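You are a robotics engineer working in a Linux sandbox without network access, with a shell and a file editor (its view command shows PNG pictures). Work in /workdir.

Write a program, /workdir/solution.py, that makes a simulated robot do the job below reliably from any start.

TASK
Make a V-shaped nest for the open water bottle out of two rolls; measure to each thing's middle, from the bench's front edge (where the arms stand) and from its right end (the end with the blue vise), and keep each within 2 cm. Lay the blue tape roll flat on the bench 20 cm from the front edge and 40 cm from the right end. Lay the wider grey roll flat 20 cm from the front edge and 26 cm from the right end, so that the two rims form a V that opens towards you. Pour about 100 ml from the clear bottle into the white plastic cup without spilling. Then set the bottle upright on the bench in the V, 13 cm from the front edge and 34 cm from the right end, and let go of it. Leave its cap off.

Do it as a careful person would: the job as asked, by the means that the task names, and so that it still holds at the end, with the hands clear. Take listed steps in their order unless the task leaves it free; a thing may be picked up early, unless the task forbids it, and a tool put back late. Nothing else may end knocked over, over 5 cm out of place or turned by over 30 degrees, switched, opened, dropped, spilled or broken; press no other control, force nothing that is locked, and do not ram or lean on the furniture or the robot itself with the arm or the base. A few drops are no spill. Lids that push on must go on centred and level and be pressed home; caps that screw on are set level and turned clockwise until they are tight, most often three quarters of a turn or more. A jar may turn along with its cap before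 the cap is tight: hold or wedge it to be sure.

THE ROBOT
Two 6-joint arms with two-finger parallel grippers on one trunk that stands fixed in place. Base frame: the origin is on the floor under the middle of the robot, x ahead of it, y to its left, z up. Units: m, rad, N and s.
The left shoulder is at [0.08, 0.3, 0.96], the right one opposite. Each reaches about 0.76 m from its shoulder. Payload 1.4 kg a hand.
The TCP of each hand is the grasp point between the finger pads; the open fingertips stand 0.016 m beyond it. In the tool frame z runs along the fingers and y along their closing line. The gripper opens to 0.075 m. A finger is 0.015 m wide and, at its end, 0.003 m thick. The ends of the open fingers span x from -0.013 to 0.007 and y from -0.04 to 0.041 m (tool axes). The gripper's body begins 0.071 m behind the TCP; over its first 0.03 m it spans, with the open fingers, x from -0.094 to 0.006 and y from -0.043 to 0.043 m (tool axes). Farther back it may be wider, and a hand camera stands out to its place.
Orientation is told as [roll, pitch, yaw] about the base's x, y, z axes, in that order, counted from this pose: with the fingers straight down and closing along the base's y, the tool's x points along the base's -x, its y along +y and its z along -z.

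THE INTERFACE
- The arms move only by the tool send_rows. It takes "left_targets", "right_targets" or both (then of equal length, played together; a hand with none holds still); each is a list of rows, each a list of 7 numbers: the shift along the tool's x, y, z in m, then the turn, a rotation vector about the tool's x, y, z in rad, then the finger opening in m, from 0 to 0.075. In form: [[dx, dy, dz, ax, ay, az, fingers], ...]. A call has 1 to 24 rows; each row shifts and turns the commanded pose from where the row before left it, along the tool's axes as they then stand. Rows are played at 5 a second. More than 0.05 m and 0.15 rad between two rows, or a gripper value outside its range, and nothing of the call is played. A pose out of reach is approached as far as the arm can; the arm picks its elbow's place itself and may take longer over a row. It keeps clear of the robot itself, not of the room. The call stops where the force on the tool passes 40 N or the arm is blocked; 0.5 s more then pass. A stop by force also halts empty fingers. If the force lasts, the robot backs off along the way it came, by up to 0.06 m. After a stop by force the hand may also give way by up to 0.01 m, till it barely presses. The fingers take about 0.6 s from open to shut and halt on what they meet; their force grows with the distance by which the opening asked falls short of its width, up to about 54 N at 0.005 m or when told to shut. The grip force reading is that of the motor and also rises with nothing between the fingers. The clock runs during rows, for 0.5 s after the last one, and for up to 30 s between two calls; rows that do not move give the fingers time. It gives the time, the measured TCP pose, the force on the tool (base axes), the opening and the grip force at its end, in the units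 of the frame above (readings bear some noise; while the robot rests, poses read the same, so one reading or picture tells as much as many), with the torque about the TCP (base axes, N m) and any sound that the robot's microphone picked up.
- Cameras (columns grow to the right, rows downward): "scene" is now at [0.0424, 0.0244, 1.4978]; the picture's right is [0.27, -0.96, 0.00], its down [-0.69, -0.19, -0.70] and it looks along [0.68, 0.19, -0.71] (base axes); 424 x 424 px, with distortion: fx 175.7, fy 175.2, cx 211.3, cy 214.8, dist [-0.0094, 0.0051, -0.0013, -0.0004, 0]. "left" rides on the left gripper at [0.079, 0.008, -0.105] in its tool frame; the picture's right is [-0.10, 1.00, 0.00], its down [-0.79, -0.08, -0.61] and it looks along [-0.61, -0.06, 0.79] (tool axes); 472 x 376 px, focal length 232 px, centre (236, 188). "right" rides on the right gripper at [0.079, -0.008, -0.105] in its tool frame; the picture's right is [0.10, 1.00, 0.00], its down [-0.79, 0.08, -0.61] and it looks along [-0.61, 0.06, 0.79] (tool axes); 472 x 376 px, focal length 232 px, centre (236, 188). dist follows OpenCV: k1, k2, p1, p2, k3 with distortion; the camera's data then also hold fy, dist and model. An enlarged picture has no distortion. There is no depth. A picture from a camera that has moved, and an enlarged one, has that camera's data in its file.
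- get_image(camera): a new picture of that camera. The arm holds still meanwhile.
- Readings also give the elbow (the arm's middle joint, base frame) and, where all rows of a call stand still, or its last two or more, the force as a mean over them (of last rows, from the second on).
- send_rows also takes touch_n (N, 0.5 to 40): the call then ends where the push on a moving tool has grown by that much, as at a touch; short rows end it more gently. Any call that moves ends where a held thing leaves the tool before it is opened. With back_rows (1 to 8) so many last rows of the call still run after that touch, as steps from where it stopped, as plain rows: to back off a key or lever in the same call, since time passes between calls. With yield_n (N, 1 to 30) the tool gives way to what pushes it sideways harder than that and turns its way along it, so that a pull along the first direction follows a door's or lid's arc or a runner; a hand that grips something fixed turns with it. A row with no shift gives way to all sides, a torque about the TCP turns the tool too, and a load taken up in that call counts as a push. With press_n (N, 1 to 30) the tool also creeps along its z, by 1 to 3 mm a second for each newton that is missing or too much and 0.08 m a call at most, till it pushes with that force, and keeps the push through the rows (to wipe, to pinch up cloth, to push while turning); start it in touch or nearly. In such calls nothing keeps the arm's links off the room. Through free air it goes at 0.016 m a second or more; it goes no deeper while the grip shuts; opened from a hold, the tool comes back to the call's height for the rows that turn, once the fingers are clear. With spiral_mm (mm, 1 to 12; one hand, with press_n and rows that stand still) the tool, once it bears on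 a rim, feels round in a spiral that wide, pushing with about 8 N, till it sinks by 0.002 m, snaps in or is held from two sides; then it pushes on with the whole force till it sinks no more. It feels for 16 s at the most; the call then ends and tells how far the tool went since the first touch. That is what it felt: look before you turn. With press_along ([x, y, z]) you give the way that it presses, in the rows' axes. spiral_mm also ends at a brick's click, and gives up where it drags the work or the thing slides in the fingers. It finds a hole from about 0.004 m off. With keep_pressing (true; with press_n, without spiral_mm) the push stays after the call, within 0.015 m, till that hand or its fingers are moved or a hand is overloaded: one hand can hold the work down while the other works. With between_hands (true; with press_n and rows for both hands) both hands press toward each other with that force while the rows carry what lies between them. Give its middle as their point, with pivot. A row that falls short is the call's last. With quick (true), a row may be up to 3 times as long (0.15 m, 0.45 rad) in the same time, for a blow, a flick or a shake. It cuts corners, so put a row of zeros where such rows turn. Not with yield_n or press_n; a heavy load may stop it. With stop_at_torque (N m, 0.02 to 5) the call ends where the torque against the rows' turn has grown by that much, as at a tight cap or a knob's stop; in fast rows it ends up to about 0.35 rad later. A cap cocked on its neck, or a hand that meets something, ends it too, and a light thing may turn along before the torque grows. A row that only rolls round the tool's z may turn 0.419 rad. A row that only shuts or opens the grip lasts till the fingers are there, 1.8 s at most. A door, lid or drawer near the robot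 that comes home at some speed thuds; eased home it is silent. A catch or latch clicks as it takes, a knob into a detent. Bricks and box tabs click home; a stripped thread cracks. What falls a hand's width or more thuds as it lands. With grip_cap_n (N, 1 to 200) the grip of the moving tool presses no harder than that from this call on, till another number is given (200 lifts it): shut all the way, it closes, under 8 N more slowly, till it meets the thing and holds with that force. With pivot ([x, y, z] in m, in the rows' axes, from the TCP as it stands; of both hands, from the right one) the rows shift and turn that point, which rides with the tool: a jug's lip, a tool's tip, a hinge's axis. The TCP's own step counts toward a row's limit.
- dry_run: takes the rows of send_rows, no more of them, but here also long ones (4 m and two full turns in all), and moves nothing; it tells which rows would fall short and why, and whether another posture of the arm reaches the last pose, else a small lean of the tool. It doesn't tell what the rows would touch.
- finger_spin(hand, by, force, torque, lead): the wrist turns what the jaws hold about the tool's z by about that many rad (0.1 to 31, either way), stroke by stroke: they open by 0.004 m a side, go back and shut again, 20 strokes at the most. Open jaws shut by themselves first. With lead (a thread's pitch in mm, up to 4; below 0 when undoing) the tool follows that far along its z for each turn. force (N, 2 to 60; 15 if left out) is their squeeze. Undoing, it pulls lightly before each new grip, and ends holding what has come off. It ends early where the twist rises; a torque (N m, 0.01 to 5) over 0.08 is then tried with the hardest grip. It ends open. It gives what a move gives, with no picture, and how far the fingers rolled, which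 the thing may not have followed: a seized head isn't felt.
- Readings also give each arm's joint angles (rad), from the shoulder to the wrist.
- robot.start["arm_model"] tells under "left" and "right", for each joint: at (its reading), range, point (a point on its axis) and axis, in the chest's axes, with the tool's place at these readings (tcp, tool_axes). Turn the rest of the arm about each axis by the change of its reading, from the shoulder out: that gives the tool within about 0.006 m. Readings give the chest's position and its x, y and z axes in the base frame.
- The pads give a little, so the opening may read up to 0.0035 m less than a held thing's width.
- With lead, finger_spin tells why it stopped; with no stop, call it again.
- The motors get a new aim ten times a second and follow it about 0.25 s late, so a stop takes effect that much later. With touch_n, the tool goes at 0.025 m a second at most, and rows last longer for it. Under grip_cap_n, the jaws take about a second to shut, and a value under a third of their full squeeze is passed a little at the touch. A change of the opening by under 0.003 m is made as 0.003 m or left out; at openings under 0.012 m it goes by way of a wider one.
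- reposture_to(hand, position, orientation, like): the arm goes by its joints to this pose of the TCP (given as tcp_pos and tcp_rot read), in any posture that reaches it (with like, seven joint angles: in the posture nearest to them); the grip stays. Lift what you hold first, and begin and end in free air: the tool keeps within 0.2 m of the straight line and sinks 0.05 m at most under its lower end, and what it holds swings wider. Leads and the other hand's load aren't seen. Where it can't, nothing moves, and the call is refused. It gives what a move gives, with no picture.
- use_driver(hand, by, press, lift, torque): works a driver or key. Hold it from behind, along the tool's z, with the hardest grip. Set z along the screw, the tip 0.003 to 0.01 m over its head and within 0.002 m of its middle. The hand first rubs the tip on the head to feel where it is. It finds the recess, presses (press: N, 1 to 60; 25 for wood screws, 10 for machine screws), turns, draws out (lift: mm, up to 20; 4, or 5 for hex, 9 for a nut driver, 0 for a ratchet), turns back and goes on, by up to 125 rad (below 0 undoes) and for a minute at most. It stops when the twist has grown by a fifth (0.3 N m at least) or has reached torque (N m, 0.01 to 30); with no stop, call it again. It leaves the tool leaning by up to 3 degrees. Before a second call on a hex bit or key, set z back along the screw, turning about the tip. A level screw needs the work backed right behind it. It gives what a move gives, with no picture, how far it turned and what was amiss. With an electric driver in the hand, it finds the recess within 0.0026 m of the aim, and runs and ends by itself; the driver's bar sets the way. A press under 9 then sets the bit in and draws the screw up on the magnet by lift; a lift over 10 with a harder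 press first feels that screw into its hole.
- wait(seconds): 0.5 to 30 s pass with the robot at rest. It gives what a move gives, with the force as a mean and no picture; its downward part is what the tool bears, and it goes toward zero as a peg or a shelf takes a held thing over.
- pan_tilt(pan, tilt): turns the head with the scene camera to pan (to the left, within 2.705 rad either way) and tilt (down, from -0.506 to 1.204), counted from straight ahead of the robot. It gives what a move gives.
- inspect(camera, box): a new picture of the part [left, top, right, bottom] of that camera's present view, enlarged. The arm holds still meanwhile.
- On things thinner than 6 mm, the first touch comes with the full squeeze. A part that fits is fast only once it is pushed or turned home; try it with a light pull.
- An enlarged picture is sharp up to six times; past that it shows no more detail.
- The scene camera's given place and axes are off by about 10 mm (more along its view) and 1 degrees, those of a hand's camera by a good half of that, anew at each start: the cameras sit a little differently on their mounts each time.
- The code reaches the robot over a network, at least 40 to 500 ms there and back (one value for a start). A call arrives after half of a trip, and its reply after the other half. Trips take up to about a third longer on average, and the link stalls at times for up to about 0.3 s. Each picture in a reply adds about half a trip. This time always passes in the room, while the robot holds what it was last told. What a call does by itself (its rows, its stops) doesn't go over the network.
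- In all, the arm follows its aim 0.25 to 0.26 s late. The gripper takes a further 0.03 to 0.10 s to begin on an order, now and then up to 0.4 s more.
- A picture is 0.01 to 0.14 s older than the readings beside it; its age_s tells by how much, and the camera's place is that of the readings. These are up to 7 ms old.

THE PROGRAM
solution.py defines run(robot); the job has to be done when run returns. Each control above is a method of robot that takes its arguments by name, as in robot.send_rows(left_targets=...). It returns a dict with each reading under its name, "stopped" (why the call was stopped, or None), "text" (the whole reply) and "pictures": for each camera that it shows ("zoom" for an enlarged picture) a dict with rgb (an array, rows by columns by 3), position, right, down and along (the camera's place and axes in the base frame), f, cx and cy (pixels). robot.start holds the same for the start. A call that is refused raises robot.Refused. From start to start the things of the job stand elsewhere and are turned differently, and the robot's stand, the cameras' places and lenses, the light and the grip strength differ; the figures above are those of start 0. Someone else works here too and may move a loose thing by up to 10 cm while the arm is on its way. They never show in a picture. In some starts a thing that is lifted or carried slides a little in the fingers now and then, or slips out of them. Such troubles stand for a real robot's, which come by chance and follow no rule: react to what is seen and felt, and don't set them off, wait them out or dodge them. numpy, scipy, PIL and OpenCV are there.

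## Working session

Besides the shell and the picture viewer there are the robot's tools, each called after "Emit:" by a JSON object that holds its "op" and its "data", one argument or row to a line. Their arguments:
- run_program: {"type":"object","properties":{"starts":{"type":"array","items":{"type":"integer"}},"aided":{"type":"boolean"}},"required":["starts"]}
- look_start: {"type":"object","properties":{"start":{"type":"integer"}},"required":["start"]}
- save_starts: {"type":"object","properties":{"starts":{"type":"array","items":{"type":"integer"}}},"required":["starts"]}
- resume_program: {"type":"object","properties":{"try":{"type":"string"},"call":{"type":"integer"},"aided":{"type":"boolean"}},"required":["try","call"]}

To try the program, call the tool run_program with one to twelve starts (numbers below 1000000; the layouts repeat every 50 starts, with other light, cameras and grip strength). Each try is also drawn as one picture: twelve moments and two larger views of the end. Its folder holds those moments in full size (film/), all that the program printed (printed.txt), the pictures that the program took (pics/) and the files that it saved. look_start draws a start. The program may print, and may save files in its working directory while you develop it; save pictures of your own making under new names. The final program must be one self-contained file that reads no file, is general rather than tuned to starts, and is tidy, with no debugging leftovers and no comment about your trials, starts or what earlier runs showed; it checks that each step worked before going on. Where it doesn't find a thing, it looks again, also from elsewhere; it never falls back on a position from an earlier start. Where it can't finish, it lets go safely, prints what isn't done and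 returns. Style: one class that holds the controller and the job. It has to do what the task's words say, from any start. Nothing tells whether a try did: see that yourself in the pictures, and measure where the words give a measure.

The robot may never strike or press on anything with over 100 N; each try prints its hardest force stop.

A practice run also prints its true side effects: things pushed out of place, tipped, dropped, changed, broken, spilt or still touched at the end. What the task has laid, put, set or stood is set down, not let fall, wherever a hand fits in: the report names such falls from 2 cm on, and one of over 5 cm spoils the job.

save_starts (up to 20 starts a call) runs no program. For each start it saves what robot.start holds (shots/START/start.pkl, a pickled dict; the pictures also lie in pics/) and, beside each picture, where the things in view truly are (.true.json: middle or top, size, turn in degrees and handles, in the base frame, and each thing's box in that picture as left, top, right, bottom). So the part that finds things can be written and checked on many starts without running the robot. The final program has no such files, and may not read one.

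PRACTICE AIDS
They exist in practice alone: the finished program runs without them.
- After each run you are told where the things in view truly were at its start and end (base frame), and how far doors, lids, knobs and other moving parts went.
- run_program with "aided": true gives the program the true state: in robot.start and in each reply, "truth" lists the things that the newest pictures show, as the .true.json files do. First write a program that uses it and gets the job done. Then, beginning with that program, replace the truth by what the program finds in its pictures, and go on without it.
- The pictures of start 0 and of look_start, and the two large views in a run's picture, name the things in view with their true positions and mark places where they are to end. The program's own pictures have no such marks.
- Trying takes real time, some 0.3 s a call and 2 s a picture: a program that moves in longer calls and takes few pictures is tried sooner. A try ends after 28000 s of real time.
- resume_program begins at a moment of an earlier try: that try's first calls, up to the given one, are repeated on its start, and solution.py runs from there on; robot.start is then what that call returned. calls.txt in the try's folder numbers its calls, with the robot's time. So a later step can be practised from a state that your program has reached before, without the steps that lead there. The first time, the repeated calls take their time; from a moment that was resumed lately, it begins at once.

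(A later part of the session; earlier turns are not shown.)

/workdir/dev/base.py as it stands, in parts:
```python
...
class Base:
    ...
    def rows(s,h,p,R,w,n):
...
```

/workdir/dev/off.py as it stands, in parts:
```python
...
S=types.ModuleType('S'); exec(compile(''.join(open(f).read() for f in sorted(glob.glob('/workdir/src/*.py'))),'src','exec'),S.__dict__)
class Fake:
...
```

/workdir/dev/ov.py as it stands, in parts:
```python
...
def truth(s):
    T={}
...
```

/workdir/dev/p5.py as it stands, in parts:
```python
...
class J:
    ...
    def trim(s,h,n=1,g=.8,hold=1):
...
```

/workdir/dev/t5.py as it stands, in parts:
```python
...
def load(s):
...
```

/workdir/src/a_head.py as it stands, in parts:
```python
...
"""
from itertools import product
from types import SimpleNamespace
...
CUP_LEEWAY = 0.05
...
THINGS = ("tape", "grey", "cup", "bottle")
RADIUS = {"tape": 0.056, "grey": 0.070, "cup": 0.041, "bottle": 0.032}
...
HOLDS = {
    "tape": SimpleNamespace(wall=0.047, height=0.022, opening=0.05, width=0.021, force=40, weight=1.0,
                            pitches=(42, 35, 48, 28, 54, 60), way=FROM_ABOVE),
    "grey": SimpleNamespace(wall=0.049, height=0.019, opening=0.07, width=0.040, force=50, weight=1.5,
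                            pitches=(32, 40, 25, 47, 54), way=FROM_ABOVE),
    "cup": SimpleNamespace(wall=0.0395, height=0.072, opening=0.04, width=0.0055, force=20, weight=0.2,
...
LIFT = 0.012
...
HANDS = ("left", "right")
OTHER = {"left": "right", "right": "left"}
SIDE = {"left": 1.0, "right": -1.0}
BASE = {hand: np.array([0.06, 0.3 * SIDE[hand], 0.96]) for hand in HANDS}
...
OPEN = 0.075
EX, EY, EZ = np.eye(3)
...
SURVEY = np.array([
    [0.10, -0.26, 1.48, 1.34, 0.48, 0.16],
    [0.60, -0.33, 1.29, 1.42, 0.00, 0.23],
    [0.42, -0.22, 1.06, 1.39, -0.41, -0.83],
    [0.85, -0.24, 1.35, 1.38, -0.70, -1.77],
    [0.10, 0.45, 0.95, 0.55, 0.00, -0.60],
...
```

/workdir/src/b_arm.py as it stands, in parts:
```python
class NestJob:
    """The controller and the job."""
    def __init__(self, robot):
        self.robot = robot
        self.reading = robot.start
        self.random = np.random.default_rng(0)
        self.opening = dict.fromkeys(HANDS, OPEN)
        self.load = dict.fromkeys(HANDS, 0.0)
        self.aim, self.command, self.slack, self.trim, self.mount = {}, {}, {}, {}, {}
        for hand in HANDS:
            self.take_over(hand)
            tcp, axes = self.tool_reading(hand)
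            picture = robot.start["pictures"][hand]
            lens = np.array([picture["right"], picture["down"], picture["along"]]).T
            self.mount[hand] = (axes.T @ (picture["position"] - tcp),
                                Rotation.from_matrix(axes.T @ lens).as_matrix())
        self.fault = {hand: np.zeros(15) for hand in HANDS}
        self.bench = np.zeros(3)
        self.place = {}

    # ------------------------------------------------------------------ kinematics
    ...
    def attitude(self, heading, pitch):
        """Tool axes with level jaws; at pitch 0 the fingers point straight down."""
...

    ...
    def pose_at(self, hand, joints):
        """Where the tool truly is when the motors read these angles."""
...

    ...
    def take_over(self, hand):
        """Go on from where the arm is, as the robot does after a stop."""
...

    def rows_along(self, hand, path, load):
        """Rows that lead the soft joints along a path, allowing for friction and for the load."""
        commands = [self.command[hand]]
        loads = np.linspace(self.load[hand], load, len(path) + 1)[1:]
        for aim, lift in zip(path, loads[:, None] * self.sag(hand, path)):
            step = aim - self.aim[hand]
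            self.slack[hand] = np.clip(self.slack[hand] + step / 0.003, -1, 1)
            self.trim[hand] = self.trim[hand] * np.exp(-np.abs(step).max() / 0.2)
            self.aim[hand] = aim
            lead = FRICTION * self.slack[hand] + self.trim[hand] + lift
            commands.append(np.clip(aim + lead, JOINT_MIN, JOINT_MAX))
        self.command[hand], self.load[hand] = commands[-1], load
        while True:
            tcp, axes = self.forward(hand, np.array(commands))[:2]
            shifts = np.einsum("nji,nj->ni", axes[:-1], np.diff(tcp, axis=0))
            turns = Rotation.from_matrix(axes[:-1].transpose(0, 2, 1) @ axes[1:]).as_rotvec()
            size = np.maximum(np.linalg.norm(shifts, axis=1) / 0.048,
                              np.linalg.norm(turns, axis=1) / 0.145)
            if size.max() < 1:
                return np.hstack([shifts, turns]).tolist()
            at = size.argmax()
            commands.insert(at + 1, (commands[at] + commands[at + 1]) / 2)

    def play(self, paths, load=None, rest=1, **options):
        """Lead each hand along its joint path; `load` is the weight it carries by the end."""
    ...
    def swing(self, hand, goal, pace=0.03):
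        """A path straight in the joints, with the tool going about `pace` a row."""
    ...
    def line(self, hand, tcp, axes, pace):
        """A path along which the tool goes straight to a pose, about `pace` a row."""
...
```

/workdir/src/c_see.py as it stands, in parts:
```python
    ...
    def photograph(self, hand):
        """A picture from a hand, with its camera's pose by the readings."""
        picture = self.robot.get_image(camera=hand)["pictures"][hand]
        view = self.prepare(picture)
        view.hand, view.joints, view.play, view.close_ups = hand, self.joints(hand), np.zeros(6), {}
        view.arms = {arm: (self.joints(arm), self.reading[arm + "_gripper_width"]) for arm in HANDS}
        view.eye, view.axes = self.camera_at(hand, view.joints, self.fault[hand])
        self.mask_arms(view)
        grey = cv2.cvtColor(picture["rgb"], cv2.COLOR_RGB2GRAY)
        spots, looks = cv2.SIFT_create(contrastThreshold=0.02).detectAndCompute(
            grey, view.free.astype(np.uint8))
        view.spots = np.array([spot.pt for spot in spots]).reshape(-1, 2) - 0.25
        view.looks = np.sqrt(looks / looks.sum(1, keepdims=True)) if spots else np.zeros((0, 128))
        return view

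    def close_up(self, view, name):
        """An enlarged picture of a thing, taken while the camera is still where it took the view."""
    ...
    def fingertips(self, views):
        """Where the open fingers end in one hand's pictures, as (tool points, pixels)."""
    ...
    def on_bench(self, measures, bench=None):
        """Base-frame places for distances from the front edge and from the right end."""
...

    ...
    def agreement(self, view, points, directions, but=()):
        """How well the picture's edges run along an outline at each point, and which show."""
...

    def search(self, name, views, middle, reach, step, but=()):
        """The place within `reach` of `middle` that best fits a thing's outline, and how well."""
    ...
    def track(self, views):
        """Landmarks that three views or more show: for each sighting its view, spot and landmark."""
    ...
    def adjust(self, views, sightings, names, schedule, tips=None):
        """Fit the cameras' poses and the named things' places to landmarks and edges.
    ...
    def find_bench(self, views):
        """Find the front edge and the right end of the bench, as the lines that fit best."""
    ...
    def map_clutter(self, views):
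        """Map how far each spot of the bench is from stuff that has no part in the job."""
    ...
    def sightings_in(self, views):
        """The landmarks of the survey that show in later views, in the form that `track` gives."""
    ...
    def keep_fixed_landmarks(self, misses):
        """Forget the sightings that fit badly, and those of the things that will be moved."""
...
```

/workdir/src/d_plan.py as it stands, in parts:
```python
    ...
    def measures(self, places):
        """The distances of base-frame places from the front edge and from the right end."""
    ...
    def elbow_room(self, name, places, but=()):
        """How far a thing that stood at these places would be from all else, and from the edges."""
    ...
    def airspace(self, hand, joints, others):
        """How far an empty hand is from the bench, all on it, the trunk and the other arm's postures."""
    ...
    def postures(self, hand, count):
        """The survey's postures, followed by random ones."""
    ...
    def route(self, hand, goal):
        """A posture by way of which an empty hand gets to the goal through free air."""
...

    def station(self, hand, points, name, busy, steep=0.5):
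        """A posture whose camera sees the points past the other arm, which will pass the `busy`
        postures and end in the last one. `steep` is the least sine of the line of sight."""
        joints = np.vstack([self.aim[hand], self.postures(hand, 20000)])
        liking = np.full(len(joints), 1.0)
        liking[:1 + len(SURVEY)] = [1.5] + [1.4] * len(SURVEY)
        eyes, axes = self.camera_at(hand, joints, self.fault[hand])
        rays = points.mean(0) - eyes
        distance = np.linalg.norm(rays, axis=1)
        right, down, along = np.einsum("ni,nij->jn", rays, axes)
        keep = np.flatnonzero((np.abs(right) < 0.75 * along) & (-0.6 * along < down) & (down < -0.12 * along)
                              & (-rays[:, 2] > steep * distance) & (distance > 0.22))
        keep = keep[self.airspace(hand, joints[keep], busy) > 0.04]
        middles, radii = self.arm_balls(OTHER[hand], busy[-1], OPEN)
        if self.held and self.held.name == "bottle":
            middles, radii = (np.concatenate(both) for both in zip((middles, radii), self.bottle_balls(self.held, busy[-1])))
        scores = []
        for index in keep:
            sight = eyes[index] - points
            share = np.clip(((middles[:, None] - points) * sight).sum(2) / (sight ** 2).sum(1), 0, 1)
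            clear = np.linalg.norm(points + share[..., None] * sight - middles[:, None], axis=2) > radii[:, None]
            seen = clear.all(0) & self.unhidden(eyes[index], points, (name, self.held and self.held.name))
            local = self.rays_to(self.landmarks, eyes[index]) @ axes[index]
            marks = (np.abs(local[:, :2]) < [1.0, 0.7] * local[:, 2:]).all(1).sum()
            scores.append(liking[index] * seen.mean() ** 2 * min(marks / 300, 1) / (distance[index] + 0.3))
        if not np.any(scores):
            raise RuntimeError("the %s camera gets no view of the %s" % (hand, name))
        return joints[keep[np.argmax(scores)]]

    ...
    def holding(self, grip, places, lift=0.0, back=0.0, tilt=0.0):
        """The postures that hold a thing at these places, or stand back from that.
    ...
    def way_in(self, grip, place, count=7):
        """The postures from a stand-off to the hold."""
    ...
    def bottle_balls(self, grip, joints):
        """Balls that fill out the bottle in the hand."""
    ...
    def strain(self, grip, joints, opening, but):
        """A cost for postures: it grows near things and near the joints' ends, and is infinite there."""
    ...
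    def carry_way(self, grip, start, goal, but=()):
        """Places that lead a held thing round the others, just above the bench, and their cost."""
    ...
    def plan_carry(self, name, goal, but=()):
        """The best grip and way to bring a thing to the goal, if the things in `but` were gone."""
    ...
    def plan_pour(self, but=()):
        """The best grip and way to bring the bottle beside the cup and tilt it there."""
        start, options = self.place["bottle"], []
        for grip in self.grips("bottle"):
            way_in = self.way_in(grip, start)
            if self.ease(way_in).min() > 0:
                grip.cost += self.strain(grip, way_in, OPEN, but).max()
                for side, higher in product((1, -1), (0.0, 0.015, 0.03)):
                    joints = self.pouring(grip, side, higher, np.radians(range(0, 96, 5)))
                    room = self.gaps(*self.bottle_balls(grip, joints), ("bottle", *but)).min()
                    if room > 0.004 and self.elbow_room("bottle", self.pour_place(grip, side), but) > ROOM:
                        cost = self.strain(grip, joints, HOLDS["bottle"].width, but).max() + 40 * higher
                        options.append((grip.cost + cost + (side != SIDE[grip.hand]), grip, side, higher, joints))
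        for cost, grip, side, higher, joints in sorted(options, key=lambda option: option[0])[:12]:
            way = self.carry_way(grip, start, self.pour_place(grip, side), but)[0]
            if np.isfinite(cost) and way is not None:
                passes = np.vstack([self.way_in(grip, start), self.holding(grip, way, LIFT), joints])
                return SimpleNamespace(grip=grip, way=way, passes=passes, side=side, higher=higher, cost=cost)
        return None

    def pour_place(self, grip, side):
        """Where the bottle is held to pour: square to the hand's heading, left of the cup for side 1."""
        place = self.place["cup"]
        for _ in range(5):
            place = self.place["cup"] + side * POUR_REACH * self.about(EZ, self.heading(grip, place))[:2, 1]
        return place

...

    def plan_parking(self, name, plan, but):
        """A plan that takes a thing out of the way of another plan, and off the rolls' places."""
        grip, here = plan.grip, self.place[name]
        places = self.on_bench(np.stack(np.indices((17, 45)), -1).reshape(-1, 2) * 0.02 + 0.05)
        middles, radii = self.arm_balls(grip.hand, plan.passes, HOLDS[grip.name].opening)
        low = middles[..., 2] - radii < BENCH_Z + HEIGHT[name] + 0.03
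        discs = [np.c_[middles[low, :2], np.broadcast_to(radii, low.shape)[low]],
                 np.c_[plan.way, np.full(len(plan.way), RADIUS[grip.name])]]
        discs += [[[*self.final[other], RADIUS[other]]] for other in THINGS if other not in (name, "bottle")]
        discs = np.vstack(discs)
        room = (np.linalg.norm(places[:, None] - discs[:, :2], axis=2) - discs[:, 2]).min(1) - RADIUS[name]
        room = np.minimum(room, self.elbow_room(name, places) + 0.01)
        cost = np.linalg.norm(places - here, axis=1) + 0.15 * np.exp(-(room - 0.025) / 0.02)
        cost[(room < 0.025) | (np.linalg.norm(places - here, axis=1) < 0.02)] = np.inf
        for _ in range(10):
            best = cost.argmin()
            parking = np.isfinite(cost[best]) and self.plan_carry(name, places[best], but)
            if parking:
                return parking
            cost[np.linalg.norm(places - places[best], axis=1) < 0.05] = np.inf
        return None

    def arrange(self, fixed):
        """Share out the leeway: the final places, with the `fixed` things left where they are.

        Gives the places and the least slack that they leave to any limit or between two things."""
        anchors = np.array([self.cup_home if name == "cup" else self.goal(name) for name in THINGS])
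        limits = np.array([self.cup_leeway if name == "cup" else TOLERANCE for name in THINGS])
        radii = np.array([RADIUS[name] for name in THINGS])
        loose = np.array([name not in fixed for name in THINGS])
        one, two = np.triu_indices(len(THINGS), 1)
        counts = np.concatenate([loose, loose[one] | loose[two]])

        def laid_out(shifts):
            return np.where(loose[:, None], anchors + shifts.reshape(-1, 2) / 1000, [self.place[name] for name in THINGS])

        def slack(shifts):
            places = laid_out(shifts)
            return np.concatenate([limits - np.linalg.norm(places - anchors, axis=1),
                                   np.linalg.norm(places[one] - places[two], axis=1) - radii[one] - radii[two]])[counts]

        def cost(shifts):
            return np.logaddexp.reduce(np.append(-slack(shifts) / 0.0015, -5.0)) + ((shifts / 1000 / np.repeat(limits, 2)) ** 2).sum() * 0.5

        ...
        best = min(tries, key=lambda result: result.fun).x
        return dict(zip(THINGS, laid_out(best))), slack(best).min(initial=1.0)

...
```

```bash
cd /workdir; python - <<'EOF'
p='/workdir/src/b_arm.py'; s=open(p).read()
s=s.replace('''        self.place = {}
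''','''        self.place, self.final = {}, {}
        self.cup_home, self.cup_leeway = None, CUP_LEEWAY
        self.held = None
        self.poured = 0.0
''')
s=s.replace('''            self.trim[hand] = self.trim[hand] * np.exp(-np.abs(step).max() / 0.2)
''','''            if not load:
                self.trim[hand] = self.trim[hand] * np.exp(-np.abs(step).max() / 0.2)
''')
s+='''
    def correct(self, hand):
        """Add most of what the joints lack to their next commands."""
        lack = self.aim[hand] - self.joints(hand)
        self.trim[hand] = np.clip(self.trim[hand] + 0.8 * lack, -0.05, 0.05)

    def settle(self, hand, within):
        """Nudge the arm in free air until the tool is where it should be."""
        for _ in range(6):
            joints = np.array([self.aim[hand], self.joints(hand)])
            if np.linalg.norm(np.subtract(*self.pose_at(hand, joints)[0])) < within and np.ptp(joints, axis=0).max() < 8 * within:
                return
            self.correct(hand)
            self.play({hand: self.aim[hand]})

    def creep(self, hand, path, stride=4):
        """Follow a path closely, correcting the joints every few rows."""
        for first in range(0, len(path), stride):
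            if first:
                self.correct(hand)
            self.play({hand: path[first:first + stride]})

    def travel(self, hand, goal):
        """Take an empty hand to a posture through free air."""
        if np.abs(goal - self.aim[hand]).max() > 1e-6:
            self.play({hand: self.swing(hand, self.route(hand, goal))}, rest=0)
            self.play({hand: self.swing(hand, goal)}, rest=2)
            if np.abs(self.joints(hand) - goal).max() > 0.12:
                self.take_over(hand)
                raise RuntimeError("the %s arm fell short of its aim" % hand)

    def set_jaws(self, hand, opening, **options):
        self.opening[hand] = opening
        self.play({hand: self.aim[hand]}, rest=5, **options)
'''
open(p,'w').write(s)
p='/workdir/src/d_plan.py'; s=open(p).read()
s=s.replace('''    def station(self, hand, points, name, busy, steep=0.5):''','''    def station(self, hand, points, name, busy, steep=0.5, grip=None):''')
s=s.replace('''        if self.held and self.held.name == "bottle":
            middles, radii = (np.concatenate(both) for both in zip((middles, radii), self.bottle_balls(self.held, busy[-1])))''','''        if grip:
            middles, radii = map(np.concatenate, zip((middles, radii), self.bottle_balls(grip, busy[-1])))''')
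s=s.replace('''(name, self.held and self.held.name))''','''(name, grip and grip.name))''')
s=s.replace('''counts = np.concatenate([loose, loose[one] | loose[two]])''','''counts = np.concatenate([np.ones_like(loose), loose[one] | loose[two]])''')
s=s.replace('''.min(initial=1.0)''','''.min()''')
open(p,'w').write(s)
EOF
cat > src/e_job.py <<'EOF'

    # ------------------------------------------------------------------ looking

    def survey(self):
        """Look at the bench with both hands; find the arms' faults, the bench and the things."""
        for height, pitch in ((0.93, 0.25), (1.12, 0.6)):
            self.play({hand: self.line(hand, [0.27, BASE[hand][1], height], self.attitude(0.0, pitch), 0.03)
                       for hand in HANDS}, rest=0)
        views = []
        for index in range(len(SURVEY)):
            self.opening = dict.fromkeys(HANDS, OPEN if index < 3 else 0.0)
            self.play({hand: self.swing(hand, self.postures(hand, 0)[index], 0.04) for hand in HANDS}, rest=2)
            views += [self.photograph(hand) for hand in HANDS]
        tips = {hand: self.fingertips(views[first:6:2]) for first, hand in enumerate(HANDS)}
        sightings = self.track(views)
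        self.adjust(views, sightings, (), [(max(0.7, 20 * 0.55 ** turn), 0) for turn in range(10)], tips)
        self.find_bench(views)
        found = self.find(views[2:], THINGS)
        misses = self.adjust(views, sightings, found, [(0.7, reach) for reach in (6, 5, 4, 3, 3, 2, 2)], tips)
        self.keep_fixed_landmarks(misses)
        self.map_clutter(views)
        self.surveyed = dict(self.fault)
        if len(found) < len(THINGS):
            self.look_again()
        self.cup_home = self.place["cup"]

    def find(self, views, names):
        """Search the whole work area for things; gives those that were found."""
        found = []
        for name in names:
            self.place.pop(name, None)
        for name in names:
            place = self.search(name, views[::len(views) // 7 + 1], self.on_bench((0.2, 0.44)), (0.19, 0.42), 0.007)[0]
            place, score = self.search(name, views, place, 0.012, 0.002)
            if score > 0.3:
                self.place[name] = place
                found.append(name)
        return found

    def located_view(self, hand):
        """A picture whose camera's pose has been fitted to the landmarks."""
        view = self.photograph(hand)
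        self.adjust([view], self.sightings_in([view]), (), [(slack, 0) for slack in (6, 3, 1.5, 0.7)])
        return view

    def look_again(self):
        """Find all things anew, from more and more postures."""
        views, known = [], dict(self.place)
        for indices in ((1, 2, 3), (0, 5), (6, 4)):
            for index, hand in product(indices, HANDS):
                posture = self.postures(hand, 0)[index]
                if self.airspace(hand, posture, self.aim[OTHER[hand]]) > 0.02:
                    self.opening[hand] = 0.0
                    self.travel(hand, posture)
                    views.append(self.located_view(hand))
            found = self.find(views, THINGS)
            self.adjust(views, self.sightings_in(views), found, [(0.7, reach) for reach in (4, 3, 2, 2)])
            self.place = {**known, **self.place}
            if len(found) == len(THINGS):
                return
        raise LookupError("not found: " + ", ".join(name for name in THINGS if name not in found))

    def watch(self, hand, measured=()):
        """Check from this hand that all is where it should be, and measure some things closely."""
        view = self.located_view(hand)
        for name in THINGS:
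            outline = self.outline(name, self.place[name], view.eye, 24)
            if name == getattr(self.held, "name", None) and name not in measured:
                continue
            if self.agreement(view, *outline, (name,))[1].mean() > 0.4:
                place, score = self.search(name, [view], self.place[name], 0.016, 0.002)
                elsewhere, rival = self.search(name, [view], self.place[name], 0.12, 0.004)
                note("watch", hand, name, score, rival, place - self.place[name])
                if score < 0.2 or rival > score + 0.1:
                    raise RuntimeError("the %s is not where it was" % name)
                if name in measured or np.linalg.norm(place - self.place[name]) > 0.005:
                    self.place[name] = place
                    view.close_ups[name] = self.close_up(view, name)
        self.adjust([view], self.sightings_in([view]), list(view.close_ups), [(0.7, reach) for reach in (3, 2, 1.5, 1)])
        return view

    def sight(self, grip):
        """Tell from the hand's own camera just where the hand is against the thing before it."""
        view = self.located_view(grip.hand)
        sightings = self.sightings_in([view])
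        before = self.place[grip.name]
        self.adjust([view], sightings, [grip.name], [(0.7, reach) for reach in (12, 9, 6, 4, 3, 2)])
        fit, seen = self.agreement(view, *self.outline(grip.name, self.place[grip.name], view.eye, 48), (grip.name,))
        note("sight", grip.name, len(sightings[0]), fit.sum() / max(seen.sum(), 1), seen.mean(), self.place[grip.name] - before,
             self.pose_at(grip.hand, view.joints + view.play)[0] - self.pose_at(grip.hand, view.joints)[0])
        self.fault[grip.hand] = self.fault[grip.hand] + np.pad(view.play, (0, 9))

    # ------------------------------------------------------------------ handling

    def post_watcher(self, plan, name, place, busy):
        hand = OTHER[plan.grip.hand]
        points = self.outline(name, place, BASE[hand] + EZ, 16)[0]
        self.opening[hand] = 0.0
        self.travel(hand, self.station(hand, points, name, np.vstack([self.aim[plan.grip.hand], busy])))

    def pick_up(self, plan):
        grip, hold = plan.grip, HOLDS[plan.grip.name]
        hand, name = grip.hand, grip.name
        self.opening[hand] = hold.opening
        self.travel(hand, self.way_in(grip, self.place[name])[0])
        self.settle(hand, 0.003)
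        self.watch(OTHER[hand])
        self.sight(grip)
        path = self.way_in(grip, self.place[name], 13)
        self.play({hand: path[:7]})
        self.settle(hand, 0.0015)
        self.creep(hand, path[7:], 2)
        self.held = grip
        self.set_jaws(hand, 0.0, grip_cap_n=hold.force)
        self.check_grip()
        self.play({hand: self.holding(grip, self.place[name], np.linspace(0, LIFT, 5))}, hold.weight)
        self.settle(hand, 0.003)
        self.check_grip()

    def check_grip(self):
        width = self.reading[self.held.hand + "_gripper_width"]
        note("width", width)
        if not 0.5 * HOLDS[self.held.name].width < width < HOLDS[self.held.name].width + 0.007:
            raise RuntimeError("the %s is not in the grip" % self.held.name)

    def carry(self, way, short=0.0):
        """Carry the held thing along the way, up to `short` before its end; gives where it is then."""
        run = np.cumsum(np.linalg.norm(np.diff(way, axis=0, prepend=way[:1]), axis=1))
        length = max(run[-1] - short, 0.0)
        left = np.linspace(1, 0, int(length / 0.009) + 3)[1:] ** 1.3
        places = np.transpose([np.interp(length * (1 - left), run, part) for part in way.T])
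        self.creep(self.held.hand, self.holding(self.held, places, LIFT))
        self.check_grip()
        return places[-1]

    def lower(self, spot):
        """Stand the held thing on the bench, and let the bench take its weight."""
        grip = self.held
        self.play({grip.hand: self.holding(grip, spot, [0.008, 0.005])})
        self.settle(grip.hand, 0.001)
        self.play({grip.hand: self.holding(grip, spot, [0.003, 0.001, 0.0])}, rest=0)
        self.play({grip.hand: self.holding(grip, spot, [-0.001, -0.002, -0.003])}, 0.0)

    def put_down(self, way, within):
        """Carry the held thing to the end of the way, set it down till it is right, and let go."""
        grip, goal = self.held, way[-1]
        spot = self.carry(way, max(0.0, 0.008 - self.elbow_room(grip.name, goal)))
        self.place[grip.name] = spot
        for attempt in range(5):
            self.lower(spot)
            near = [name for name in THINGS if np.linalg.norm(self.place[name] - goal) < RADIUS[name] + RADIUS[grip.name] + 0.01]
            self.watch(OTHER[grip.hand], near)
            miss = goal - self.place[grip.name]
            note("miss", miss, within)
            if np.linalg.norm(miss) < within or attempt == 4:
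                break
            self.play({grip.hand: self.holding(grip, spot, [0.0, 0.004, 0.008])}, HOLDS[grip.name].weight)
            spot, self.place[grip.name] = spot + miss, goal
        self.let_go(spot)
        self.watch(OTHER[grip.hand], near)

    def let_go(self, spot):
        grip = self.held
        self.set_jaws(grip.hand, HOLDS[grip.name].opening)
        self.held = None
        path = self.way_in(grip, spot, 13)[::-1]
        self.creep(grip.hand, path[1:7], 2)
        self.play({grip.hand: path[7:]})
        self.fault = dict(self.surveyed)

    def clear_off(self, hand):
        """Take a hand up and out of the other's way."""
        self.travel(hand, self.postures(hand, 0)[0])

    def move(self, plan, within):
        grip = plan.grip
        note("move", grip.name, grip.hand, np.degrees([grip.turn, grip.pitch]), grip.offset[1], self.measures(plan.way[[0, -1]]).ravel(), plan.cost)
        self.post_watcher(plan, grip.name, plan.way[-1], plan.passes[:-6])
        self.pick_up(plan)
        self.put_down(plan.way, within)

    # ------------------------------------------------------------------ the job

    def share_out(self):
        """Settle the final places; gives the things that may stay, and the slack there is."""
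        self.final, slack = self.arrange(())
        if slack < 0:
            self.cup_leeway += 0.02
            return self.share_out()
        stay = []
        for name in THINGS if self.poured else THINGS[:3]:
            final, left = self.arrange([*stay, name])
            if left > (min(0.006, slack - 0.001) if name == "cup" and "tape" not in stay else min(0.003, slack / 4)):
                self.final = final
                stay.append(name)
        return stay, slack

    def with_way_made(self, planner, blockers):
        """The plan itself, or else a plan that takes something out of its way."""
        for count in range(len(blockers) + 1):
            for but in combinations(blockers, count):
                plan = planner(but)
                if plan and not but:
                    return plan
                for first, ignored in product((0, 1), but if plan else ()):
                    if first == 0:
                        parking = self.plan_parking(ignored, plan, ())
                        if parking:
                            return parking
        return None

    def next_plan(self, stay):
        """The next move: the task's steps in their order, with the cup shifted as they need it."""
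        def bring(name):
            blockers = [other for other in ("bottle", "cup", "grey") if other not in (name, *stay[:2]) or other == "cup" != name]
            return self.with_way_made(partial(self.plan_carry, name, self.final[name]), blockers)

        if "tape" not in stay and "cup" not in stay and not self.plan_carry("tape", self.final["tape"], ("bottle",)):
            now, self.place["cup"] = self.place["cup"], self.final["cup"]
            helps = self.plan_carry("tape", self.final["tape"], ("bottle",))
            self.place["cup"] = now
            plan = helps and bring("cup")
            if plan:
                return plan
        for name in THINGS[:3]:
            if name not in stay:
                return bring(name)
        if self.poured:
            return bring("bottle")
        plan = self.plan_pour()
        return plan
EOF
sed -i 's/from itertools import product/from functools import partial\nfrom itertools import combinations, product/' src/a_head.py
cat > dev/sim.py <<'EOF'
# offline plan check on true layouts
from off import *
S.note=lambda *a:None
def make(s):
    d,V,sg,tips=pickle.load(open('dev/e100.pkl','rb')); r=Fake('runs/010_start100'); j=S.NestJob(r); T=truth(s); j.landmarks=d['landmarks']
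    j.bench=np.append(T.pop('corner')-[.004,0],0); j.place={n:T[n]+[.0023*(n=='cup'),0] for n in S.THINGS}; j.cup_home=j.place['cup']
    m=np.stack(np.indices(S.MAP_SHAPE),-1)*S.MAP_STEP; occ=np.zeros(S.MAP_SHAPE,bool)
    for u0,u1,v0,v1 in((.275,.5,.68,1),(.09,.175,.79,1),(.2,.28,.72,.80),(.26,.36,0,.17),(.42,.5,.34,.52)): occ|=(m[...,0]>=u0)&(m[...,0]<=u1)&(m[...,1]>=v0)&(m[...,1]<=v1)
    for n in S.THINGS: occ&=np.linalg.norm(j.on_bench(m)-j.place[n],axis=-1)>S.RADIUS[n]+.025
    j.clutter=S.ndimage.distance_transform_edt(~occ)*S.MAP_STEP
    return j
def run(s):
    j=make(s); t=time.time(); o=[]
    for it in range(10):
        stay,slack=j.share_out()
        if it==0: o.append('slack %.1f'%(slack*1e3))
        if len(stay)==4: break
        p=j.next_plan(stay)
        if not p: o.append('FAIL '+str(stay)); break
        g=p.grip; pour=hasattr(p,'side')
        o.append('%s%s %s t%d p%d s%d %s c%.1f'%('POUR'*pour,g.name,g.hand[0],round(np.degrees(g.turn)),round(np.degrees(g.pitch)),p.side if pour else np.sign(g.offset[1]),(j.measures(p.way[-1])*1e3-[4,0]).round().astype(int).tolist(),p.cost)+(' h%d'%(p.higher*1e3) if pour else ''))
        j.place[g.name]=p.way[-1]
        if pour:
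            j.poured=100; j.share_out()
            way=j.carry_way(g,p.way[-1],j.final['bottle'])[0]
            if way is not None and np.isfinite(j.strain(g,j.way_in(g,way[-1]),S.OPEN,()).max()): j.place['bottle']=way[-1]; o.append('->%s'%(j.measures(way[-1])*1e3-[4,0]).round().astype(int).tolist())
    return '%d (%.0fs) '%(s,time.time()-t)+' | '.join(o)
if __name__=='__main__':
    from multiprocessing import Pool
    with Pool(2) as P:
        for l in P.imap(run,[int(a) for a in sys.argv[1:]] or range(50)): print(l,flush=True)
EOF
OMP_NUM_THREADS=1 OPENBLAS_NUM_THREADS=1 python dev/sim.py 0 1 2 3 4 5 9 11
```

```text
0 (7s) slack 0.1 | bottle r t0 p80 s0 [46, 310] c0.2 | cup l t0 p58 s-1 [268, 438] c0.6 | tape l t24 p42 s1 [182, 393] c0.8 | grey r t-24 p40 s-1 [201, 259] c0.8 | POURbottle l t0 p80 s1 [275, 565] c2.1 h15 | ->[118, 329]
1 (5s) slack 12.9 | bottle l t0 p73 s0 [46, 750] c0.5 | tape l t-12 p42 s-1 [204, 391] c0.8 | grey r t-24 p40 s-1 [202, 253] c0.7 | POURbottle l t24 p80 s1 [171, 616] c2.5 h15 | ->[122, 336]
2 (6s) slack 12.9 | bottle l t0 p66 s0 [46, 770] c0.7 | tape l t-24 p42 s-1 [204, 389] c2.0 | grey r t-12 p32 s-1 [201, 252] c0.5 | POURbottle l t-36 p80 s1 [288, 579] c2.7 h15 | ->[122, 336]
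3 (8s) slack 4.5 | cup l t0 p58 s1 [286, 393] c0.7 | tape l t0 p42 s1 [185, 404] c1.7 | grey r t-24 p32 s-1 [203, 257] c0.6 | POURbottle l t0 p80 s1 [313, 517] c2.2 h15 | ->[121, 333]
4 (8s) slack 4.7 | cup l t12 p64 s-1 [233, 481] c1.4 | bottle l t0 p80 s0 [46, 770] c0.3 | tape l t-24 p54 s-1 [198, 386] c1.5 | grey r t-12 p47 s-1 [200, 251] c1.0 | POURbottle l t0 p80 s1 [241, 608] c2.1 h15 | ->[119, 333]
5 (9s) slack 11.2 | cup l t-12 p45 s1 [243, 496] c0.4 | bottle l t0 p73 s0 [46, 250] c0.5 | tape l t-24 p42 s-1 [204, 396] c0.8 | grey r t-12 p32 s-1 [203, 255] c2.3 | POURbottle l t12 p80 s1 [223, 622] c2.2 h15 | ->[123, 338]
9 (19s) slack 13.1 | bottle l t0 p80 s0 [66, 710] c0.2 | cup l t0 p45 s1 [46, 270] c0.2 | tape l t0 p60 s-1 [204, 403] c1.0 | grey r t-12 p47 s-1 [203, 257] c1.5 | cup l t0 p45 s-1 [104, 461] c0.3 | POURbottle l t0 p80 s1 [119, 587] c2.1 h15 | cup l t-12 p52 s-1 [46, 230] c0.7 | cup l t0 p52 s-1 [104, 461] c0.5 | cup l t-12 p52 s-1 [46, 230] c0.7 | cup l t0 p52 s-1 [104, 461] c0.5
11 (9s) slack 2.1 | cup r t0 p58 s-1 [46, 310] c0.9 | tape l t-12 p54 s1 [202, 383] c1.2 | grey r t-12 p32 s-1 [200, 251] c0.5 | bottle l t0 p80 s0 [166, 650] c0.4 | cup l t0 p45 s-1 [200, 482] c0.7 | POURbottle l t0 p80 s1 [220, 607] c2.0 h15 | ->[121, 335]
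```

```bash
cd /workdir; python - <<'EOF'
p='/workdir/src/e_job.py'; s=open(p).read()
s=s[:s.index("    def with_way_made")]
s+='''    def with_way_made(self, planner, blockers):
        """The plan itself, or else a plan that takes something out of its way."""
        for count in range(len(blockers) + 1):
            for but in combinations(blockers, count):
                plan = planner(but)
                if plan and not but:
                    return plan
                for blocker in but if plan else ():
                    parking = self.plan_parking(blocker, plan)
                    if parking:
                        return parking
        return None

    def with_cup_placed(self, planner, *arguments):
        """What a planner would give if the cup stood in its final place."""
        now, self.place["cup"] = self.place["cup"], self.final["cup"]
        plan = planner(*arguments)
        self.place["cup"] = now
        return plan

    def next_plan(self, stay):
        """The next move: the task's steps in their order, with the cup shifted as they need it."""
        def bring(name):
            blockers = [other for other in ("bottle", "cup", "grey") if other != name and (other == "cup" or other not in stay)]
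            return self.with_way_made(partial(self.plan_carry, name, self.final[name]), blockers)

        if "tape" not in stay:
            cup_first = ("cup" not in stay and not self.plan_carry("tape", self.final["tape"], ("bottle",))
                         and self.with_cup_placed(self.plan_carry, "tape", self.final["tape"], ("bottle",)))
            return cup_first and bring("cup") or bring("tape")
        if "grey" not in stay:
            return bring("grey")
        if self.poured:
            return "bottle" not in stay and bring("bottle") or "cup" not in stay and bring("cup")
        cup_first = "cup" not in stay and getattr(self.with_cup_placed(self.plan_pour), "finishes", False)
        return cup_first and bring("cup") or self.plan_pour() or "cup" not in stay and bring("cup")
'''
open(p,'w').write(s)
p='/workdir/src/d_plan.py'; s=open(p).read()
s=s.replace("def plan_parking(self, name, plan, but):","def plan_parking(self, name, plan):").replace("self.plan_carry(name, places[best], but)","self.plan_carry(name, places[best])")
s=s.replace('''for other in THINGS if other not in (name, "bottle")]''','''for other in THINGS if other != name]''')
old=s[s.index("        for cost, grip, side, higher, joints in sorted(options"):s.index("    def pour_place")]
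new='''        plans = []
        for cost, grip, side, higher, joints in sorted(options, key=lambda option: option[0])[:16]:
            way = self.carry_way(grip, start, self.pour_place(grip, side), but)[0] if np.isfinite(cost) else None
            if way is not None:
                passes = np.vstack([self.way_in(grip, start), self.holding(grip, way, LIFT), joints])
                plans.append(SimpleNamespace(grip=grip, way=way, passes=passes, side=side, higher=higher, cost=cost,
                                             finishes=self.way_to_nest(grip, way[-1]) is not None))
                if plans[-1].finishes:
                    return plans[-1]
        return plans[0] if plans else None

    def way_to_nest(self, grip, start):
        """The way by which the bottle gets into the V without a change of grip, if there is one."""
        if np.isfinite(self.strain(grip, self.way_in(grip, self.final["bottle"]), OPEN, ()).max()):
            return self.carry_way(grip, start, self.final["bottle"])[0]
        return None

'''
s=s.replace(old,new)
s=s.replace('''np.radians(range(0, 96, 5))''','''np.radians(range(0, 91, 5))''')
s=s.replace('''                        options.append((grip.cost + cost + (side != SIDE[grip.hand]), grip, side, higher, joints))
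''','''                        options.append((grip.cost + cost + (side != SIDE[grip.hand]), grip, side, higher, joints))
''')
open(p,'w').write(s)
EOF
OMP_NUM_THREADS=1 OPENBLAS_NUM_THREADS=1 python dev/sim.py | sed 's/bottle/B/g; s/tape/T/g; s/grey/G/g; s/cup/C/g; s/, /,/g'
```

```text
0 (9s) slack 0.1 | B r t0 p80 s0 [46,310] c0.2 | C l t0 p58 s-1 [268,438] c0.6 | T l t24 p42 s1 [182,393] c0.8 | G r t-24 p40 s-1 [201,259] c0.8 | POURB l t0 p80 s1 [275,565] c2.0 h30 | ->[118,329]
1 (5s) slack 12.9 | B l t0 p73 s0 [46,750] c0.5 | T l t-12 p42 s-1 [204,391] c0.8 | G r t-24 p40 s-1 [202,253] c0.7 | POURB l t24 p80 s1 [171,616] c2.4 h30 | ->[122,336]
2 (5s) slack 12.9 | B l t0 p66 s0 [46,770] c0.7 | T l t-24 p42 s-1 [204,389] c2.0 | G r t-12 p32 s-1 [201,252] c0.5 | POURB l t-36 p80 s1 [288,579] c2.6 h30 | ->[122,336]
3 (6s) slack 4.5 | C l t0 p58 s1 [286,393] c0.7 | T l t0 p42 s1 [185,404] c1.7 | G r t-24 p32 s-1 [203,257] c0.6 | POURB l t0 p80 s1 [313,517] c2.2 h30 | ->[121,333]
4 (7s) slack 4.7 | C l t12 p64 s-1 [233,481] c1.4 | B l t0 p80 s0 [46,770] c0.3 | T l t-24 p54 s-1 [198,386] c1.5 | G r t-12 p47 s-1 [200,251] c1.0 | POURB l t0 p80 s1 [241,608] c2.1 h30 | ->[119,333]
5 (8s) slack 11.2 | C l t-12 p45 s1 [243,496] c0.4 | B l t0 p73 s0 [46,250] c0.5 | T l t-24 p42 s-1 [204,396] c0.8 | G r t-12 p32 s-1 [203,255] c2.3 | POURB l t12 p80 s1 [223,622] c2.2 h30 | ->[123,338]
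6 (9s) slack 6.9 | C l t24 p58 s-1 [205,492] c1.5 | B l t0 p73 s0 [46,770] c0.6 | T l t-24 p48 s-1 [203,388] c1.6 | G r t-12 p32 s-1 [201,252] c0.4 | POURB l t24 p80 s1 [173,615] c2.5 h30 | ->[121,335]
7 (11s) slack 3.2 | B r t0 p80 s0 [66,650] c0.2 | C l t0 p64 s-1 [266,454] c0.8 | B l t0 p73 s0 [66,730] c0.4 | T l t0 p48 s-1 [188,392] c0.7 | G r t-12 p32 s-1 [202,257] c0.5 | POURB l t0 p80 s1 [289,579] c2.4 h30 | ->[118,330]
8 (9s) slack 13.0 | B l t0 p80 s0 [46,250] c0.3 | T l t-12 p48 s-1 [204,399] c1.0 | B l t0 p80 s0 [46,310] c0.1 | G r t-12 p32 s-1 [203,256] c0.5 | POURB l t12 p80 s1 [231,628] c2.2 h30 | ->[123,339]
9 (14s) slack 13.1 | B l t0 p80 s0 [66,710] c0.2 | C l t0 p45 s1 [46,250] c0.3 | T l t0 p60 s-1 [204,403] c1.0 | G r t0 p54 s-1 [203,257] c2.6 | POURB l t0 p80 s1 [108,361] c2.1 h30 | ->[124,340] | C l t0 p45 s-1 [104,461] c0.6
10 (5s) slack 13.1 | B l t-12 p50 s0 [306,530] c1.5 | T l t-24 p42 s-1 [204,403] c1.8 | G r t-24 p32 s-1 [203,257] c0.6 | POURB l t-36 p80 s1 [243,604] c2.6 h30 | ->[124,340]
11 (15s) slack 2.1 | C r t0 p58 s-1 [46,250] c0.9 | T l t-12 p54 s1 [202,383] c1.2 | G r t0 p32 s-1 [200,251] c1.0 | B l t0 p80 s0 [186,650] c0.4 | C l t0 p45 s-1 [200,482] c0.7 | POURB l t0 p80 s1 [220,607] c2.0 h30 | ->[121,335]
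12 (16s) slack 12.7 | C l t12 p64 s1 [46,770] c1.7 | T l t0 p54 s1 [203,401] c2.3 | G r t-12 p47 s-1 [203,257] c1.1 | POURB l t0 p80 s-1 [44,643] c3.1 h30 | ->[124,340] | FAIL ['T','G','B']
13 (8s) slack 5.1 | C l t36 p58 s-1 [259,468] c2.0 | B l t0 p58 s0 [346,590] c1.0 | T l t0 p42 s-1 [194,389] c0.4 | G r t-12 p32 s-1 [201,253] c0.4 | POURB l t0 p80 s1 [271,594] c2.0 h30 | ->[119,332]
14 (9s) slack 12.3 | B r t0 p80 s0 [66,670] c0.2 | C l t0 p64 s-1 [270,487] c0.7 | T l t24 p60 s-1 [203,400] c1.8 | G r t-12 p32 s-1 [203,256] c0.5 | POURB l t12 p80 s1 [261,614] c2.4 h30 | ->[123,339]
15 (9s) slack 10.0 | C l t0 p45 s1 [252,488] c0.1 | B r t0 p73 s0 [46,250] c0.4 | T l t-24 p42 s-1 [202,393] c0.8 | G r t-12 p32 s-1 [202,254] c1.5 | POURB l t0 p80 s1 [248,615] c2.0 h30 | ->[122,336]
16 (9s) slack 12.7 | C l t36 p45 s-1 [206,510] c0.8 | B l t-12 p50 s0 [326,550] c1.9 | T l t-48 p35 s-1 [205,400] c1.9 | G r t-24 p32 s-1 [203,256] c0.5 | POURB l t-36 p80 s1 [278,615] c2.7 h30 | ->[124,340]
17 (7s) slack 12.2 | C l t12 p58 s-1 [216,506] c1.4 | B l t0 p80 s0 [46,790] c0.4 | T l t-36 p54 s-1 [205,398] c1.9 | G r t-12 p47 s-1 [203,256] c1.1 | POURB l t0 p80 s1 [219,633] c2.1 h30 | ->[123,339]
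18 (8s) slack 13.0 | B l t0 p73 s0 [46,250] c0.5 | T l t-12 p42 s-1 [204,399] c0.8 | G r t0 p25 s-1 [203,256] c1.4 | POURB l t12 p80 s1 [240,626] c2.2 h30 | ->[123,339]
19 (8s) slack 7.2 | C l t-24 p52 s1 [261,473] c2.1 | B l t0 p66 s0 [86,710] c0.6 | T l t0 p42 s-1 [197,390] c0.4 | G r t-24 p32 s-1 [202,253] c0.6 | POURB l t24 p80 s1 [222,593] c2.5 h30 | ->[120,334]
20 (11s) slack 7.4 | C l t-12 p52 s1 [218,492] c2.4 | B l t0 p80 s0 [46,230] c0.5 | T l t-24 p48 s-1 [202,389] c1.3 | B l t0 p80 s0 [66,330] c0.1 | G r t-12 p32 s-1 [201,252] c0.5 | POURB l t0 p80 s1 [235,618] c2.0 h30 | ->[121,335]
21 (11s) slack 12.3 | B l t0 p80 s0 [86,630] c0.3 | C l t0 p45 s-1 [237,503] c0.1 | B l t0 p80 s0 [66,730] c0.3 | T l t0 p42 s-1 [204,399] c0.6 | G r t-12 p40 s-1 [203,256] c0.8 | POURB l t0 p80 s1 [231,630] c2.2 h30 | ->[123,339]
22 (7s) slack 12.3 | C l t-12 p45 s1 [207,507] c1.0 | B r t0 p80 s0 [46,250] c0.4 | T l t-48 p42 s-1 [205,398] c1.8 | G r t-12 p40 s-1 [203,256] c2.4 | POURB l t0 p80 s1 [199,634] c2.0 h30 | ->[123,339]
23 (8s) slack 8.2 | C l t0 p52 s1 [284,449] c0.3 | B l t0 p80 s0 [46,270] c0.3 | T l t0 p42 s-1 [191,401] c0.4 | G r t-12 p32 s-1 [204,256] c0.7 | POURB l t0 p80 s1 [300,575] c2.0 h30 | ->[121,334]
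24 (13s) slack 12.8 | B l t0 p80 s0 [46,270] c0.2 | C l t0 p52 s-1 [66,710] c0.5 | T l t0 p60 s-1 [205,400] c1.0 | G r t0 p54 s-1 [203,256] c2.5 | C l t0 p45 s1 [184,508] c0.4 | POURB l t0 p80 s1 [187,635] c2.0 h30 | ->[124,340]
25 (9s) slack 6.8 | C l t0 p64 s1 [274,459] c0.7 | B l t0 p80 s0 [46,250] c0.2 | T l t0 p42 s-1 [191,396] c0.4 | G r t0 p40 s-1 [204,256] c1.8 | POURB l t0 p80 s1 [286,585] c2.0 h30 | ->[120,332]
26 (8s) slack 12.9 | C l t0 p45 s-1 [155,499] c0.2 | B l t0 p73 s0 [46,750] c0.5 | T l t0 p48 s-1 [205,400] c1.5 | G r t-12 p32 s-1 [203,257] c0.6 | POURB l t24 p80 s1 [123,621] c2.5 h30 | ->[124,340]
27 (8s) slack 12.6 | C l t12 p45 s-1 [230,507] c0.3 | B l t0 p66 s0 [126,750] c0.6 | T l t-36 p42 s-1 [204,400] c1.2 | G r t-24 p32 s-1 [203,256] c0.5 | POURB l t0 p80 s1 [233,634] c2.2 h30 | ->[124,340]
28 (6s) slack 12.6 | C l t-36 p45 s1 [207,509] c0.7 | B l t0 p50 s0 [326,570] c1.5 | T l t-36 p42 s-1 [205,399] c1.3 | G r t-24 p32 s-1 [203,256] c0.6 | POURB l t0 p80 s1 [210,636] c3.0 h30 | ->[124,340]
29 (13s) slack 12.2 | B l t0 p80 s0 [66,710] c0.3 | C l t0 p52 s1 [46,250] c0.4 | T l t0 p60 s-1 [206,398] c1.0 | G r t0 p54 s-1 [203,256] c2.6 | C l t0 p45 s-1 [158,496] c0.6 | POURB l t0 p80 s1 [164,623] c2.1 h30 | ->[124,340]
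30 (50s) slack 4.9 | B l t0 p80 s0 [106,670] c0.2 | B l t0 p80 s0 [106,690] c0.0 | B l t0 p80 s0 [86,690] c0.1 | B l t0 p80 s0 [106,690] c0.1 | B l t0 p80 s0 [86,690] c0.1 | B l t0 p80 s0 [106,690] c0.1 | B l t0 p80 s0 [86,690] c0.1 | B l t0 p80 s0 [106,690] c0.1 | B l t0 p80 s0 [86,690] c0.1 | B l t0 p80 s0 [106,690] c0.1
31 (7s) slack 9.4 | B r t0 p80 s0 [46,630] c0.1 | C l t0 p64 s-1 [278,466] c0.7 | B l t0 p66 s0 [66,730] c0.5 | T l t0 p42 s-1 [197,397] c0.4 | G r t-24 p40 s-1 [204,256] c0.7 | POURB l t0 p80 s1 [289,592] c2.3 h30 | ->[121,335]
32 (5s) slack 7.6 | C l t0 p45 s-1 [180,491] c0.0 | B l t0 p66 s0 [46,790] c0.6 | T l t-36 p35 s-1 [205,390] c2.5 | G r t-24 p32 s-1 [201,253] c0.6 | POURB l t-36 p80 s1 [266,585] c2.6 h30 | ->[122,337]
33 (6s) slack 11.9 | B r t0 p80 s0 [46,370] c0.2 | C l t0 p58 s-1 [252,495] c0.6 | T l t-48 p54 s-1 [203,398] c2.7 | G r t-12 p32 s-1 [203,256] c0.6 | POURB l t12 p80 s1 [242,622] c2.2 h30 | ->[123,338]
34 (11s) slack 13.1 | B r t-12 p80 s0 [66,710] c0.5 | T l t36 p60 s-1 [204,402] c2.9 | G r t-12 p32 s-1 [203,257] c0.5 | POURB l t-36 p80 s1 [205,516] c2.6 h30 | C l t12 p58 s1 [326,550] c1.7 | B l t0 p80 s0 [124,341] c0.4 | C l t0 p58 s1 [98,445] c0.9
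35 (10s) slack 12.8 | B l t0 p73 s0 [46,230] c0.5 | T l t-24 p42 s-1 [202,387] c1.1 | B l t0 p80 s0 [66,330] c0.1 | G r t-12 p32 s-1 [201,251] c0.6 | POURB l t0 p80 s1 [233,615] c2.0 h30 | ->[121,334]
36 (6s) slack 12.9 | B l t0 p80 s0 [46,770] c0.3 | T l t-24 p54 s-1 [202,392] c1.5 | G r t-12 p47 s-1 [202,253] c0.9 | POURB l t0 p80 s1 [250,617] c2.1 h30 | ->[122,336]
37 (7s) slack 12.8 | B l t0 p80 s0 [46,250] c0.3 | T l t-24 p48 s-1 [202,388] c1.4 | B l t0 p80 s0 [46,310] c0.1 | G r t-12 p32 s-1 [201,252] c0.4 | POURB l t0 p80 s1 [232,618] c2.0 h30 | ->[121,335]
38 (9s) slack 6.9 | C l t0 p52 s1 [287,433] c0.6 | B r t0 p73 s0 [46,270] c0.5 | T l t0 p42 s-1 [188,401] c0.4 | G r t-12 p32 s-1 [204,256] c0.8 | POURB l t0 p80 s1 [306,559] c2.0 h30 | ->[121,333]
39 (9s) slack 7.4 | B r t0 p80 s0 [66,610] c0.1 | C l t0 p58 s-1 [293,413] c0.5 | B l t0 p66 s0 [86,710] c0.5 | T l t0 p42 s-1 [189,403] c0.3 | G r t-24 p32 s-1 [204,256] c0.5 | POURB l t24 p80 s1 [264,537] c2.5 h30 | ->[121,334]
40 (13s) slack 12.8 | B l t0 p80 s0 [86,730] c0.2 | C l t0 p58 s1 [46,250] c0.8 | T l t-12 p60 s-1 [205,400] c1.2 | G r t0 p47 s-1 [203,257] c1.8 | C l t0 p58 s-1 [192,510] c1.1 | POURB l t0 p80 s1 [205,637] c2.0 h30 | ->[124,340]
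41 (8s) slack 12.9 | C l t-12 p52 s1 [193,511] c0.4 | B l t0 p80 s0 [46,230] c0.3 | T l t-24 p48 s-1 [205,401] c1.5 | B l t0 p80 s0 [46,310] c0.1 | G r t-12 p32 s-1 [203,257] c0.5 | POURB l t0 p80 s1 [207,637] c2.0 h30 | ->[124,340]
42 (8s) slack 12.4 | B r t0 p80 s0 [46,370] c0.2 | C l t0 p58 s-1 [264,492] c0.7 | T l t-48 p54 s-1 [203,400] c2.5 | G r t-12 p32 s-1 [203,256] c0.5 | POURB l t12 p80 s1 [254,619] c2.2 h30 | ->[123,339]
43 (9s) slack 11.8 | B r t0 p80 s0 [66,330] c0.2 | C l t0 p58 s-1 [263,489] c0.5 | T l t36 p42 s1 [203,398] c1.6 | G r t-24 p40 s-1 [203,256] c0.7 | POURB l t12 p80 s1 [244,615] c2.2 h30 | ->[123,338]
44 (7s) slack 12.5 | C l t36 p45 s-1 [213,508] c0.8 | B l t0 p50 s0 [326,570] c1.8 | T l t-36 p42 s-1 [205,399] c1.2 | G r t-24 p32 s-1 [203,256] c0.6 | POURB l t-12 p80 s1 [243,632] c2.6 h30 | ->[124,340]
45 (8s) slack 6.0 | B r t0 p80 s0 [46,330] c0.2 | C l t0 p52 s-1 [242,481] c0.2 | T l t-48 p48 s-1 [198,387] c2.0 | G r t-24 p40 s-1 [201,252] c0.7 | POURB l t0 p80 s1 [251,607] c2.0 h30 | ->[120,333]
46 (7s) slack 7.2 | C l t-24 p52 s1 [198,493] c1.0 | B l t0 p80 s0 [46,230] c0.4 | T l t-36 p42 s-1 [204,389] c1.9 | B l t0 p80 s0 [66,350] c0.2 | G r t-24 p40 s-1 [201,252] c0.7 | POURB l t0 p80 s1 [205,619] c2.0 h30 | ->[122,336]
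47 (6s) slack 12.7 | C l t0 p45 s-1 [238,506] c0.1 | B l t0 p66 s0 [46,790] c0.6 | T l t-36 p42 s-1 [204,401] c1.1 | G r t-24 p32 s-1 [203,257] c0.6 | POURB l t-36 p80 s1 [320,603] c2.6 h30 | ->[124,340]
48 (7s) slack 12.4 | C l t12 p52 s1 [242,502] c0.4 | B l t0 p80 s0 [46,250] c0.2 | T l t-24 p42 s-1 [204,399] c0.8 | B l t0 p80 s0 [66,350] c0.1 | G r t-24 p40 s-1 [203,256] c0.7 | POURB l t12 p80 s1 [221,628] c2.2 h30 | ->[123,339]
49 (8s) slack 13.1 | B l t0 p80 s0 [66,710] c0.2 | C l t0 p45 s1 [46,250] c0.3 | T l t0 p60 s-1 [206,401] c1.0 | G r t0 p54 s-1 [203,257] c1.3 | C l t0 p52 s-1 [121,472] c0.5 | POURB l t0 p80 s1 [133,599] c2.1 h30 | ->[124,340]
```

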